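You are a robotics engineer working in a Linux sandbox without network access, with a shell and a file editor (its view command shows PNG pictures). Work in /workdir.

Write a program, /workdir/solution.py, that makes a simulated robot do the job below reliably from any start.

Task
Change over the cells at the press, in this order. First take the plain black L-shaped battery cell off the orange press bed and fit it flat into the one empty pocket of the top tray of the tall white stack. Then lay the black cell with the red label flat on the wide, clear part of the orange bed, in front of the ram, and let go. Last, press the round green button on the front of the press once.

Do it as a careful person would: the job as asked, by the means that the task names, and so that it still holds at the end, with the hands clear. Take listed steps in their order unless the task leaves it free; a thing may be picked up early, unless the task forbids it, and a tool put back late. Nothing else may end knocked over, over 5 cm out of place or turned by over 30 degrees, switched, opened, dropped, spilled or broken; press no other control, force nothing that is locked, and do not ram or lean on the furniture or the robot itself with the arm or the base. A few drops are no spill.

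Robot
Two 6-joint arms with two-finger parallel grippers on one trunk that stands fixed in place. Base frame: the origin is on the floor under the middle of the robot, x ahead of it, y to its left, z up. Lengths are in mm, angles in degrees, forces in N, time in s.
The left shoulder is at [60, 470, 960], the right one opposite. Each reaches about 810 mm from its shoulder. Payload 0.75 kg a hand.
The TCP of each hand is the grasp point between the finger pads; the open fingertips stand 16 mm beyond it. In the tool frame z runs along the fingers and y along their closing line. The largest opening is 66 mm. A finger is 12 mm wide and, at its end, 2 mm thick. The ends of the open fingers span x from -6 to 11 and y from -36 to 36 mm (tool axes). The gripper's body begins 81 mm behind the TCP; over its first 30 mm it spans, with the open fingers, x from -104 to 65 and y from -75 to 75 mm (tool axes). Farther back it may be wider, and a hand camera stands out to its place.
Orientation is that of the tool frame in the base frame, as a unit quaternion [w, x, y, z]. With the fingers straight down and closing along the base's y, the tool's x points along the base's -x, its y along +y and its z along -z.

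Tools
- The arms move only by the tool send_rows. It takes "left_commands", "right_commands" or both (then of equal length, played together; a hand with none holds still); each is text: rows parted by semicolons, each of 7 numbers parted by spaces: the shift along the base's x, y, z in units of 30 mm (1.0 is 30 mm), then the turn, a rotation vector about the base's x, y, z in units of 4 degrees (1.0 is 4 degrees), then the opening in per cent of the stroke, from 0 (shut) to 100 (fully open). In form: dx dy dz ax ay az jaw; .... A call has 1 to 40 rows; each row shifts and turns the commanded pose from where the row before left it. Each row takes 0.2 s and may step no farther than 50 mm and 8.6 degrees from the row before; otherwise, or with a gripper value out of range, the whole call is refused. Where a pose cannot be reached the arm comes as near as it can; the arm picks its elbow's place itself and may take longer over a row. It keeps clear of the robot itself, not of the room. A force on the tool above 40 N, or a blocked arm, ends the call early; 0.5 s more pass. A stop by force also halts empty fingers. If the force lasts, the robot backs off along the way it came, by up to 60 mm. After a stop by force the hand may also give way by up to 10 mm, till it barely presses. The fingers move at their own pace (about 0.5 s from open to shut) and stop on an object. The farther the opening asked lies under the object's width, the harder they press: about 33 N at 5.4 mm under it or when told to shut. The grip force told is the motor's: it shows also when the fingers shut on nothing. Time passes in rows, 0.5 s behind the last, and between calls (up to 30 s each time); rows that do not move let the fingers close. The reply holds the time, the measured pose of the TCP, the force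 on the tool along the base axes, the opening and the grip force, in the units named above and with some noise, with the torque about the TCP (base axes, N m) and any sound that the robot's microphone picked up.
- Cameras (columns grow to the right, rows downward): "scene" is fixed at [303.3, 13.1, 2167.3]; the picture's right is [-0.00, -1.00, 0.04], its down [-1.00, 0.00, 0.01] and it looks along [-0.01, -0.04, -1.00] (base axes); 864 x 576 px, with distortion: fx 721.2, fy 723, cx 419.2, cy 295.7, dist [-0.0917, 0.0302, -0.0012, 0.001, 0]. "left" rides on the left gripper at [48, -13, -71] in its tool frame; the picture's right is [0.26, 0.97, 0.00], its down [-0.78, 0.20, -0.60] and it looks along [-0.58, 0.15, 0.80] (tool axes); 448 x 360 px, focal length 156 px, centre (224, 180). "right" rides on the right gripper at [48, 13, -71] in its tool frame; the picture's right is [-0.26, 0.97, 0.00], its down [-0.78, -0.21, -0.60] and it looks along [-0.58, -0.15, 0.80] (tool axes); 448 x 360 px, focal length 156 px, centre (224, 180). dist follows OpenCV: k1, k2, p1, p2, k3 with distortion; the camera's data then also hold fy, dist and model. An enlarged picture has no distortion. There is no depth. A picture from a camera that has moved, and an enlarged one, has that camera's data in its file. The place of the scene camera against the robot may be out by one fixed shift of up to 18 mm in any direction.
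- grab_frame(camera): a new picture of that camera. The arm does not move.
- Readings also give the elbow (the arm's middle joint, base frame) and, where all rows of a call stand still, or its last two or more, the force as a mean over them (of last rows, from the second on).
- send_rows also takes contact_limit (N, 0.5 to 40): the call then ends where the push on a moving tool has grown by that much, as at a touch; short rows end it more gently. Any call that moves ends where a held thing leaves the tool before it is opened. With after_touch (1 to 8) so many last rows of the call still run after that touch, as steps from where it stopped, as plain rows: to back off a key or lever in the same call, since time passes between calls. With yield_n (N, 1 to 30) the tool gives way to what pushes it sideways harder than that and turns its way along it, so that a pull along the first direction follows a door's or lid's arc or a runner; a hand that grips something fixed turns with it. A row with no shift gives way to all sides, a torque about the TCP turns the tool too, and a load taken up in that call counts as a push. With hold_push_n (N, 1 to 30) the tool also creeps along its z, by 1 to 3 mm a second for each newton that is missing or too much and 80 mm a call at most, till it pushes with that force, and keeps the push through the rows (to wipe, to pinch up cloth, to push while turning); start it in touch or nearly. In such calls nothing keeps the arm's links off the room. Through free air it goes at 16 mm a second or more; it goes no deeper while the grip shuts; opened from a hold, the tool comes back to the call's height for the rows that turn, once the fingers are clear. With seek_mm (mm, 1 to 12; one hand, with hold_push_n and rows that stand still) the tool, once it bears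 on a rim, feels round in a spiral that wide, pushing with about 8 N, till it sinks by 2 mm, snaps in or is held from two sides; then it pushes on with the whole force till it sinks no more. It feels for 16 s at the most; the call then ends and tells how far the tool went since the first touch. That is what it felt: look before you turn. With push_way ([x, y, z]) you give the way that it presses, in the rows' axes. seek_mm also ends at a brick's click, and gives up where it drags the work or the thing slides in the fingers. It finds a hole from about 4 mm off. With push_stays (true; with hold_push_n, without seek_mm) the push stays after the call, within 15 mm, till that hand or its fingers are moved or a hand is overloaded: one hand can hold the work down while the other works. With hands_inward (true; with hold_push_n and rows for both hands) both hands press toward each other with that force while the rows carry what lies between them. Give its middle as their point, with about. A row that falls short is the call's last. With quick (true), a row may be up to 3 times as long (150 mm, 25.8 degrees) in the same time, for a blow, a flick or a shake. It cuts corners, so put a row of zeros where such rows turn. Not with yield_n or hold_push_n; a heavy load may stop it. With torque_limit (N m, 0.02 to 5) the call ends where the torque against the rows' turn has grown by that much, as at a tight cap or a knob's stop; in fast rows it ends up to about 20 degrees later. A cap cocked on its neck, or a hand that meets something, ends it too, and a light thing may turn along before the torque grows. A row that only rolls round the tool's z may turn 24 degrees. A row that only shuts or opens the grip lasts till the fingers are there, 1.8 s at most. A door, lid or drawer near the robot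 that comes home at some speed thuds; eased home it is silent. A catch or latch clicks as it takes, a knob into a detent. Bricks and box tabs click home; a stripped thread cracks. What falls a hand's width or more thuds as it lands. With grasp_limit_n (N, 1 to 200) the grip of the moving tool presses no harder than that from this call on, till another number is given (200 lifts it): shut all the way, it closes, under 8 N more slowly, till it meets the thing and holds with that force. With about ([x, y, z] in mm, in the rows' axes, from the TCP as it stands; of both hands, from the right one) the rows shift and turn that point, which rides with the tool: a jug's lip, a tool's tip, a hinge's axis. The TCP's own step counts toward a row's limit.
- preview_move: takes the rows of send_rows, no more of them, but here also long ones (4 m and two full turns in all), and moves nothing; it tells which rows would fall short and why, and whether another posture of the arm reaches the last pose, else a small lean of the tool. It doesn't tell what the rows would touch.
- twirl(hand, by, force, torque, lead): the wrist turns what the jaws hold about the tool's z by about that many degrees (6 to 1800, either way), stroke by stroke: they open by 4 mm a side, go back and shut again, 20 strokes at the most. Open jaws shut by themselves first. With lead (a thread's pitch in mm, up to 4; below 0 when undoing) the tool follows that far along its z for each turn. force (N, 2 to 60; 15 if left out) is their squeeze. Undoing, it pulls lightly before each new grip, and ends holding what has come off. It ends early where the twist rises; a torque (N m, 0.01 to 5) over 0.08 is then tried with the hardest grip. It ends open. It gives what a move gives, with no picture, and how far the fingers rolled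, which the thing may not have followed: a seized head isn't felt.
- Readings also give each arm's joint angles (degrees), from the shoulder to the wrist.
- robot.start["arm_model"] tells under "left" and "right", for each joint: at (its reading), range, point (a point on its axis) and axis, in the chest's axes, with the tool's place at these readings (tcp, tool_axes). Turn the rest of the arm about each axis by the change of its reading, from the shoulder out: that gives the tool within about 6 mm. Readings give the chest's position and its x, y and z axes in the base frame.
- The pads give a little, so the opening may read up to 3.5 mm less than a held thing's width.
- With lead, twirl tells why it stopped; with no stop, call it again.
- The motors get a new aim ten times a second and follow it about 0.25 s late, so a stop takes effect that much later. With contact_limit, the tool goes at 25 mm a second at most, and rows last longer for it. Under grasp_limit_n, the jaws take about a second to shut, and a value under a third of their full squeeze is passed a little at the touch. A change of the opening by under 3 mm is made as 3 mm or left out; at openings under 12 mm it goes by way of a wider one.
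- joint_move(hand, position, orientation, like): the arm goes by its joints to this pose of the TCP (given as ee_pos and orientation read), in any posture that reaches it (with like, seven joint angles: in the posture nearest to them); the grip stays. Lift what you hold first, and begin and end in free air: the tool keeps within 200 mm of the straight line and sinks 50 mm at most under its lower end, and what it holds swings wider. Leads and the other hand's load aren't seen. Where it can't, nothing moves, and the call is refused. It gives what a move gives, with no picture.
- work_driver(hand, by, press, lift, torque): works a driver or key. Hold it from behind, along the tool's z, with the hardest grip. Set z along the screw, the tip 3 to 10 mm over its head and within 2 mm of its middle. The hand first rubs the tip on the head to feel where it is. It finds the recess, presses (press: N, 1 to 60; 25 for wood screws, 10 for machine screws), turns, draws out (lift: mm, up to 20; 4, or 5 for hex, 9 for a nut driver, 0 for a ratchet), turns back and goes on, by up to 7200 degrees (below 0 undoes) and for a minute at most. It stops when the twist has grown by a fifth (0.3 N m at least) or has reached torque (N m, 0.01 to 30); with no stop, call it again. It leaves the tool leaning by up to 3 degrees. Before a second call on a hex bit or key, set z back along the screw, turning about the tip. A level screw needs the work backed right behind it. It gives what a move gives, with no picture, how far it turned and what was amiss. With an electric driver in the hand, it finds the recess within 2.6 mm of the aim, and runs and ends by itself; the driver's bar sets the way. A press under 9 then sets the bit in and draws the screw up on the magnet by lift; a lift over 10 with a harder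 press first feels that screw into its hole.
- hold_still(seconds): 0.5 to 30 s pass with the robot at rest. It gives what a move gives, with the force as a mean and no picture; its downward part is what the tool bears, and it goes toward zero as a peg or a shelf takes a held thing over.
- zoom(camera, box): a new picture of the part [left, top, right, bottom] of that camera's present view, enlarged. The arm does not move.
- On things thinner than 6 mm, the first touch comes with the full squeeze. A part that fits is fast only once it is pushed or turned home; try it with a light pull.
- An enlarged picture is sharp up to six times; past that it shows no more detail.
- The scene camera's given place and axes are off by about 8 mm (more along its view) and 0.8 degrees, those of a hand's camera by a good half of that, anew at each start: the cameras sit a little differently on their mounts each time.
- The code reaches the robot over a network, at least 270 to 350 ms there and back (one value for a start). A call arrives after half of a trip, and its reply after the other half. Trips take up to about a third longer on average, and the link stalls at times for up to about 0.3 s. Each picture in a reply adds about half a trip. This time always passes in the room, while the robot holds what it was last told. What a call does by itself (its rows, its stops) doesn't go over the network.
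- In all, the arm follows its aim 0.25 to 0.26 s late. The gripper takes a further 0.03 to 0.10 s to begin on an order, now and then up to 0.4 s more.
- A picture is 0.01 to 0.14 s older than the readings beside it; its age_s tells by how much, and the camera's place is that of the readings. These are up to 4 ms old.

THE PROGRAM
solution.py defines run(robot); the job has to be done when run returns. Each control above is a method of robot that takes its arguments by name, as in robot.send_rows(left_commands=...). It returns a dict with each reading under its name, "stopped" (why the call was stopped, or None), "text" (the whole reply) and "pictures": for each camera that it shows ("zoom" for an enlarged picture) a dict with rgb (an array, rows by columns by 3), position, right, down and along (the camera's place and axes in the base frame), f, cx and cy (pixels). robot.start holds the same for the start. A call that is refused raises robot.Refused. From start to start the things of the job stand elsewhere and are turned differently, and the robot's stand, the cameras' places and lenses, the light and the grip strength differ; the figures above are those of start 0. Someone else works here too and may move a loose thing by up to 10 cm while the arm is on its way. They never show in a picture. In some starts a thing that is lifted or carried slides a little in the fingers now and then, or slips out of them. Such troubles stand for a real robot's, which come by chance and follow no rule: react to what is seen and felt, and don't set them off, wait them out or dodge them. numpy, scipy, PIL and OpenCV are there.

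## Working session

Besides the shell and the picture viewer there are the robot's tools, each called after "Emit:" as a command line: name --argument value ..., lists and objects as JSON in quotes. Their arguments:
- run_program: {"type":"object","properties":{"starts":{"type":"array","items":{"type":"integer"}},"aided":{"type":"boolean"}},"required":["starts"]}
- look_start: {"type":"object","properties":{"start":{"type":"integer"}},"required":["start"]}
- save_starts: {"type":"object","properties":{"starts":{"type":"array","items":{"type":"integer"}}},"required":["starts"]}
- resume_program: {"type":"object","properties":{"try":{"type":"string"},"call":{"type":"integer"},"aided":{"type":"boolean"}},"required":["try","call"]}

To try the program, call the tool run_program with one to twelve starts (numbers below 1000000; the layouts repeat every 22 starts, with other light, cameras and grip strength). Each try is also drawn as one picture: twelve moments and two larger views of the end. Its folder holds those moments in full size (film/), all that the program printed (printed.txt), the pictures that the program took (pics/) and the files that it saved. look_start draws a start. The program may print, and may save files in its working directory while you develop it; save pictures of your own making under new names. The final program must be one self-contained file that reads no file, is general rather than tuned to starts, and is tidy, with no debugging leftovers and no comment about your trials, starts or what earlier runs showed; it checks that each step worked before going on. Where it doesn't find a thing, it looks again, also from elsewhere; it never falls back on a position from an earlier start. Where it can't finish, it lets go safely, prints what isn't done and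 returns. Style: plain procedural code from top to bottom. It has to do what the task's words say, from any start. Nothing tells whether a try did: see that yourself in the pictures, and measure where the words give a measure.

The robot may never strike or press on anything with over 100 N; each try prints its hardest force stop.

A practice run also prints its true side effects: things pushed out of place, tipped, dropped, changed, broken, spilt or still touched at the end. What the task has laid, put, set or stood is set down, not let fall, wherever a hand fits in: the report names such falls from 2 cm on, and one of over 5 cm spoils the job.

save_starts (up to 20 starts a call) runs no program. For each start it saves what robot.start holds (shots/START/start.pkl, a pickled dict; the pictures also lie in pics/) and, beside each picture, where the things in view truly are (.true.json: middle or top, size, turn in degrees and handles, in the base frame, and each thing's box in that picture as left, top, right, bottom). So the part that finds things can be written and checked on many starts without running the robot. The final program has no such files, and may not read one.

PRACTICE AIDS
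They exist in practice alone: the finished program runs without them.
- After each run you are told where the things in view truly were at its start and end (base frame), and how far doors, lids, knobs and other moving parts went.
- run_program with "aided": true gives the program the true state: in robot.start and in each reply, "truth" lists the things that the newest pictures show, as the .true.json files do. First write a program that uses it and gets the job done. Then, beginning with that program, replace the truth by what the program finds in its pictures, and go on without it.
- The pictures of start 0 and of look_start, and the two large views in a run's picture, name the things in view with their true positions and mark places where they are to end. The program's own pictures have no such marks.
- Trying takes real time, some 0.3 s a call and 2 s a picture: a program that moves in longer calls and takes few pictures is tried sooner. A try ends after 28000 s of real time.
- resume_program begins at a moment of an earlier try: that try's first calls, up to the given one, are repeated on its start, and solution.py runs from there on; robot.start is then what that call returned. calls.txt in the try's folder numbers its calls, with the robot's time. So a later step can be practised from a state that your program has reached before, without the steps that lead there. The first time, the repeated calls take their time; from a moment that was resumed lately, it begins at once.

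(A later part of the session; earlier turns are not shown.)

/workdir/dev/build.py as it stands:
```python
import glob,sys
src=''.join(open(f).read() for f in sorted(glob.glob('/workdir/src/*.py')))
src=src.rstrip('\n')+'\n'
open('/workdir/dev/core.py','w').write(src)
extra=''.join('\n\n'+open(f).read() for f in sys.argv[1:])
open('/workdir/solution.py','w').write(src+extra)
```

View /workdir/v/a.png

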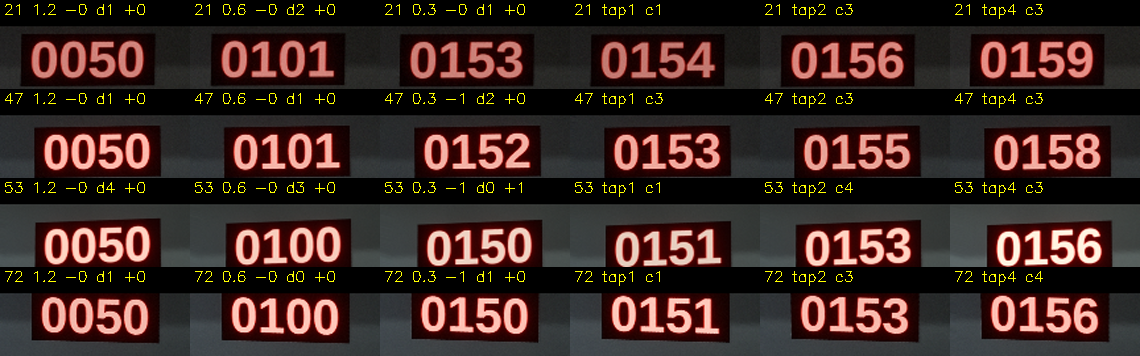

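```bash
cd /workdir; python3 dev/build.py; wc -l solution.py; python3 -c "import ast;ast.parse(open('solution.py').read())"; ls runs | tail -5; cat solution.py | head -330
```

```text
1010 solution.py
044_start72
045_start21
045_start47
045_start53
045_start72
"""Cell changeover at the press.

The left hand moves the plain cell from the press bed into the empty tray pocket, the right
hand lays the red-label cell on the bed and then presses the green button once.

The scene camera finds the things roughly. The arms' readings are some degrees off, so each
hand then measures its own place by fitting known outlines in its camera's pictures.
Poses are 4 x 4 matrices; lengths are in mm and angles in degrees.
"""
import cv2
import numpy as np
from numpy.linalg import inv, norm
from scipy.optimize import least_squares
from scipy.spatial.transform import Rotation

# Heights of the surfaces that a cell can lie on, and the area in which things are sought.
LEVEL = {"bed": 875.0, "tray": 860.0, "bench": 760.0}
WORK_MIDDLE = [420.0, 0.0]
WORK_REACH = 520.0

# A cell, seen from above in its own frame: x along the long arm, the tabs toward +y.
CELL = np.array([[10.4, 28.7], [10.4, 5.6], [-49, 5.6], [-49, -30.5], [49, -30.5], [49, 28.7]])
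CELL_RIMS = (1.9, 3.5)
CELL_HULL = np.array([[x, y, z] for x, y in [(-49, -31), (49, -31), (49, 44), (11, 44), (-49, 6)]
                      for z in (0, 5)])
LABEL = np.array([[x, y, 4] for x in range(-28, -1, 2) for y in range(-19, -6, 2)])
BARE_FACE = LABEL + [42, 0, 0]
GRIP_POINT = np.array([0.0, -12.5, 1.5])
GRIP_WIDTH = 36.0

# The tray's pockets about its middle, turned like the cells in them.
POCKETS = np.array([[x, y, 0.0] for x in (-62, 62) for y in (-99, 0, 99)])
STACK_BOX = ([-132, -165, -100], [132, 165, 7])

# The press, in a frame on the middle of its bed's top, x toward the ram.
BED = np.array([[-68, -117], [68, -117], [68, 117], [-68, 117], [-68, -117]])
BED_THICK = 10.0
CLEAR_SPOT = np.array([0.0, 48.0, 0.0])
CLEAR_REACH = 62.0
PRESS_BOXES = [([74, -123, -115], [170, 123, 131]), ([96, -30, 131], [170, 60, 190]),
               ([-46, -57, 0], [68, -19, 15]), ([-68, -117, -65], [74, 117, 0]),
               ([-77, -130, -115], [74, 130, -63])]

# The green button on the press. In its own frame x points up and z out of its face;
# the stroke counter is given in that frame, and so is the lean of the hand that presses it.
BUTTON = np.array([-61.0, -60.0, -39.0])
BUTTON_RADIUS = 10.9
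COUNTER = ([-14, 72, -6], [14, 134, -6])
BUTTON_LEAN = -28

# The hand, in its tool frame. Finger points are for the +y finger with the jaws shut.
STROKE = 66.0
TIP = np.array([3.0, 0.0, 16.0])
TIP_HALF_WIDTH = 4.9
FINGER_EDGES = [([8.2, 2.8, 14.5], [12.3, 11.8, -6], [1, 1, 0], 14),
                ([5.9, 0, 16], [0.1, 0, 16], [0, -1, 1], 8),
                ([-2.6, 0.15, 14], [-12.7, 2.95, -14], [-1, -1, 0], 14)]
FINGER_HULL = np.array([[7.9, 0, 16], [7.9, 2.1, 16], [-1.9, 0, 16], [-1.9, 2.1, 16], [16, 0, -27],
                        [18, 34, -32], [-18, 0, -27], [-18, 30, -27], [22, 36, -62], [22, 0, -62],
                        [-24, 0, -62], [-24, 36, -62]])
HAND_BOXES = [([-24, -75, -100], [24, 75, -81]), ([-104, -23, -128], [-60, 23, -83]),
              ([38, -27, -95], [66, 27, -68]), ([-22, -69, -81], [22, 69, -30]),
              ([-35, -35, -200], [35, 35, -100])]
HAND_POINTS = np.array([[x, y, z] for a, b in HAND_BOXES for x in np.linspace(a[0], b[0], 3)
                        for y in np.linspace(a[1], b[1], 7) for z in np.linspace(a[2], b[2], 3)])
OPEN_FINGERS = np.vstack([(FINGER_HULL + [0, STROKE / 2, 0]) * [1, side, 1] for side in (-1, 1)])

# The arm: which of the seven readings are joints, how far each joint's command has to lead
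# it before it moves, and the least bend of the elbow at which the arm still steers well.
JOINTS = [0, 1, 3, 4, 5, 6]
FRICTION_LEAD = np.array([0.17, 1.05, 0.42, 0.1, 0.18, 0.1])
LEAST_ELBOW = 36.0
EASING = (0.45, 0.75, 0.92, 1.0)

# The longest shift of one row: in free air, onto the button, and off it without a bounce.
FULL_PACE = 48.0
PRESS_PACE = 1.2
RELEASE_PACE = 0.8

# How high over a surface the hand travels, and how far before the button it lines up.
HOVER = 35.0
STANDOFF = 18.0


# ---------------------------------------------------------------- poses

def pose(shift=(0, 0, 0), turn=(0, 0, 0)):
    """The pose with this position and this rotation vector."""
    result = np.eye(4)
    result[:3, :3] = Rotation.from_rotvec(turn, degrees=True).as_matrix()
    result[:3, 3] = shift
    return result


def apply(frame, points):
    return np.asarray(points, float) @ frame[:3, :3].T + frame[:3, 3]


def difference(start, end):
    """The shift and the rotation vector, in base axes, that lead from one pose to another."""
    turn = Rotation.from_matrix(end[:3, :3] @ start[:3, :3].T).as_rotvec(degrees=True)
    return np.concatenate([end[:3, 3] - start[:3, 3], turn])


def displaced(frame, change):
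    """The pose shifted and turned about its own origin, in base axes."""
    result = pose(frame[:3, 3] + change[:3], change[3:])
    result[:3, :3] = result[:3, :3] @ frame[:3, :3]
    return result


def raised(frame, height):
    return pose([0, 0, height]) @ frame


def yawed(frame, angle):
    return displaced(frame, [0, 0, 0, 0, 0, angle])


def heading(frame):
    """How far a pose is turned about the vertical, told by its y axis."""
    return np.degrees(np.arctan2(-frame[0, 1], frame[1, 1]))


def hand_pose(tip, yaw, lean=0.0):
    """Fingers down with their tips at a point. At yaw 0 the camera is on the robot's side;
    a positive lean tips the hand about its closing line toward the camera's side."""
    return pose(tip, [0, 0, yaw]) @ pose(turn=[0, 180 - lean, 0]) @ pose(-TIP)


# ---------------------------------------------------------------- arms

def make_arm(robot, hand, obstacles):
    """All that is known of one arm. 'error' leads from its read pose to its true one."""
    start = robot.start
    model = start["arm_model"][hand]
    chest = np.eye(4)
    chest[:3, :3] = np.transpose(start["chest axes"])
    chest[:3, 3] = start["chest position"]
    axes = np.array(model["axis"])[JOINTS] @ chest[:3, :3].T
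    arm = {"robot": robot, "hand": hand, "reply": start, "side": 1 if hand == "left" else -1,
           "axes": axes / norm(axes, axis=1, keepdims=True),
           "pivots": apply(chest, np.array(model["point"])[JOINTS]),
           "zero": np.array(model["at"])[JOINTS], "range": np.array(model["range"])[JOINTS],
           "lead": np.zeros(6), "error": np.zeros(6), "opening": STROKE, "calibrated": False,
           "obstacles": obstacles, "sounds": ""}
    arm["home"] = read_pose(arm)
    arm["mount"] = inv(arm["home"]) @ camera_pose(start["pictures"][hand])
    return arm


def reading(arm, name):
    return np.array(arm["reply"][f"{arm['hand']}_{name}"], float)


def read_pose(arm):
    result = pose(reading(arm, "ee_pos"))
    result[:3, :3] = Rotation.from_quat(np.roll(reading(arm, "orientation"), -1)).as_matrix()
    return result


def true_pose(arm):
    return displaced(read_pose(arm), arm["error"])


def bearing(arm, point):
    """The direction in which a point lies from the arm's shoulder."""
    return np.degrees(np.arctan2(point[1] - arm["pivots"][0, 1], point[0] - arm["pivots"][0, 0]))


def forward(arm, angles):
    """The tool's pose at these joint angles, and its change per degree of each joint."""
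    turns = Rotation.from_rotvec(arm["axes"] * (angles - arm["zero"])[:, None], degrees=True)
    frame, axes, pivots = np.eye(4), [], []
    for axis, pivot, turn in zip(arm["axes"], arm["pivots"], turns.as_matrix()):
        axes.append(frame[:3, :3] @ axis)
        pivots.append(apply(frame, pivot))
        joint = np.eye(4)
        joint[:3, :3], joint[:3, 3] = turn, pivot - turn @ pivot
        frame = frame @ joint
    frame = frame @ arm["home"]
    sweep = np.radians(np.cross(axes, frame[:3, 3] - pivots))
    return frame, np.hstack([sweep, axes]).T


def solve(arm, goal, angles):
    """Joint angles, near the given ones, that bring the read pose as near the goal as can be."""
    low, high = arm["range"].T + [[3], [-3]]
    low[2], low[5], high[5] = LEAST_ELBOW - 15, -np.inf, np.inf
    for _ in range(15):
        frame, rates = forward(arm, angles)
        change = np.linalg.lstsq(rates, difference(frame, goal), rcond=1e-4)[0]
        last, angles = angles, np.clip(angles + change / max(1, abs(change).max() / 30), low, high)
        if abs(angles - last).max() < 0.02:
            break
    return angles


def joints(arm):
    return solve(arm, read_pose(arm), reading(arm, "joint angles")[JOINTS])


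def posture(arm, goal):
    """The joint angles for a true pose, elbow up and with the wrist's roll within a half turn."""
    goal = displaced(goal, -arm["error"])
    waist = -arm["side"] * bearing(arm, goal[:3, 3])
    angles = solve(arm, goal, np.array([waist, 20, 80, 0, 80, waist + arm["side"] * heading(goal)]))
    angles[5] = (angles[5] + 180) % 360 - 180
    return angles


def within_reach(arm, goal):
    """The pose, drawn toward the shoulder as far as the arm's length demands."""
    way = (arm["pivots"][0] - goal[:3, 3]) * [1, 1, 0]
    for _ in range(25):
        if posture(arm, goal)[2] >= LEAST_ELBOW:
            break
        goal = pose(8 * way / norm(way)) @ goal
    return goal


def trace(arm, goals):
    """The joint angles along straight lines through true poses. The hand turns about the
    vertical, so that what it holds stays level, and the way round that the wrist allows."""
    here, path = read_pose(arm), [joints(arm)]
    for goal in goals:
        end = displaced(goal, -arm["error"])
        travel = posture(arm, goal) - path[-1]
        yaw = heading(end) - heading(here)
        yaw += 360 * round((arm["side"] * (travel[5] - travel[0]) - yaw) / 360)
        change = difference(here, yawed(end, -yaw))
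        count = int(max(norm(change[:3]) / 25, (norm(change[3:]) + abs(yaw)) / 7)) + 1
        for part in np.arange(1, count + 1) / count:
            path.append(solve(arm, yawed(displaced(here, part * change), part * yaw), path[-1]))
        here = end
    return path


def send(arm, steps, pace=FULL_PACE):
    """Play steps (shift and rotation vector); returns why the robot stopped, or None."""
    rows = []
    for change in steps:
        count = int(max(norm(change[:3]) / pace, norm(change[3:]) / 8.4)) + 1
        numbers = [*change[:3] / count / 30, *change[3:] / count / 4, 100 * arm["opening"] / STROKE]
        rows += [" ".join(f"{number:.4f}" for number in numbers)] * count
    for first in range(0, len(rows), 40):
        commands = {arm["hand"] + "_commands": ";".join(rows[first:first + 40])}
        try:
            arm["reply"] = arm["robot"].send_rows(**commands)
        except arm["robot"].Refused as refusal:
            return f"refused: {refusal}"
        arm["sounds"] += " ".join(line for line in arm["reply"]["text"].split("\n") if "heard" in line)
        if arm["reply"]["stopped"]:
            return arm["reply"]["stopped"]
    return None


def move(arm, *goals, touch=False, pace=FULL_PACE):
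    """Go through true poses, leading each joint by its friction; returns why it stopped, or None.
    With 'touch' the last pose may lie behind a surface, on which the hand then rests."""
    path, lead = trace(arm, goals), arm["lead"]
    path[-1:] = [path[-2] + part * (path[-1] - path[-2]) for part in EASING]
    aims = [forward(arm, path[0] + lead)[0]]
    for last, angles in zip(path, path[1:]):
        lead = np.clip(lead + 20 * (angles - last), -FRICTION_LEAD, FRICTION_LEAD)
        aims.append(forward(arm, angles + lead)[0])
    stopped = send(arm, [difference(*pair) for pair in zip(aims, aims[1:])] + [np.zeros(6)] * 2, pace)
    reached = joints(arm)
    arm["lead"] = lead + path[-1] - reached
    if stopped:
        arm["lead"] = np.zeros(6)
    elif not touch:
        stuck = np.clip(arm["lead"], -FRICTION_LEAD, FRICTION_LEAD)
        arm["lead"] = np.where(abs(reached - path[0]) > 0.3, lead, stuck)
    return stopped


def back_off(arm, shift):
    """Draw the hand back slowly and straight. A lead for friction would make it waver."""
    aim = pose(shift) @ forward(arm, joints(arm) + arm["lead"])[0]
    stopped = send(arm, [np.append(shift, [0, 0, 0])], RELEASE_PACE)
    arm["lead"] = np.zeros(6) if stopped else solve(arm, aim, joints(arm)) - joints(arm)


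def clearance(arm, points):
    """The least distance between points in the room and the obstacles found so far."""
    least = np.inf
    for frame, low, high in arm["obstacles"]:
        local = apply(inv(frame), points)
        gap = np.maximum(low - local, local - high)
        least = min(least, (norm(np.maximum(gap, 0), axis=1) + np.minimum(gap.max(1), 0)).min())
    return least


def above_obstacles(arm, goal):
    """The pose, raised till the hand and its open fingers are well clear of the obstacles."""
    while clearance(arm, apply(goal, np.vstack([HAND_POINTS, OPEN_FINGERS]))) < 25:
        goal = within_reach(arm, raised(goal, 10))
    return goal


def strain(arm, angles):
    """0 for an easy posture; it grows near obstacles and near the limits of the joints."""
    body = apply(displaced(forward(arm, angles)[0], arm["error"]), HAND_POINTS)
    return (max(0, 12 - clearance(arm, body)) ** 2 / 4 + max(0, LEAST_ELBOW + 8 - angles[2]) ** 2 / 8
            + max(0, abs(angles[5]) - 155) ** 2 / 8)


def travel(arm, goal):
    """Go up, across and down to a pose, turning at the end of the way that has more room."""
    here, best = true_pose(arm), None
    for rise in (0, 40, 80):
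        top = max(here[2, 3], goal[2, 3]) + rise
        start, end = raised(here, top - here[2, 3]), raised(goal, top - goal[2, 3])
        for place, turn in ((end, start), (start, end)):
            corner = turn.copy()
            corner[:3, 3] = place[:3, 3]
            goals = [within_reach(arm, point) for point in (start, corner, end)] + [goal]
            cost = max(strain(arm, angles) for angles in trace(arm, goals)) + rise / 20
            if best is None or cost < best[0]:
                best = cost, goals
        if best[0] < rise / 20 + 2:
            break
    return move(arm, *best[1])


def set_opening(arm, opening):
    arm["opening"] = opening
    send(arm, [np.zeros(6)] * 3)
```

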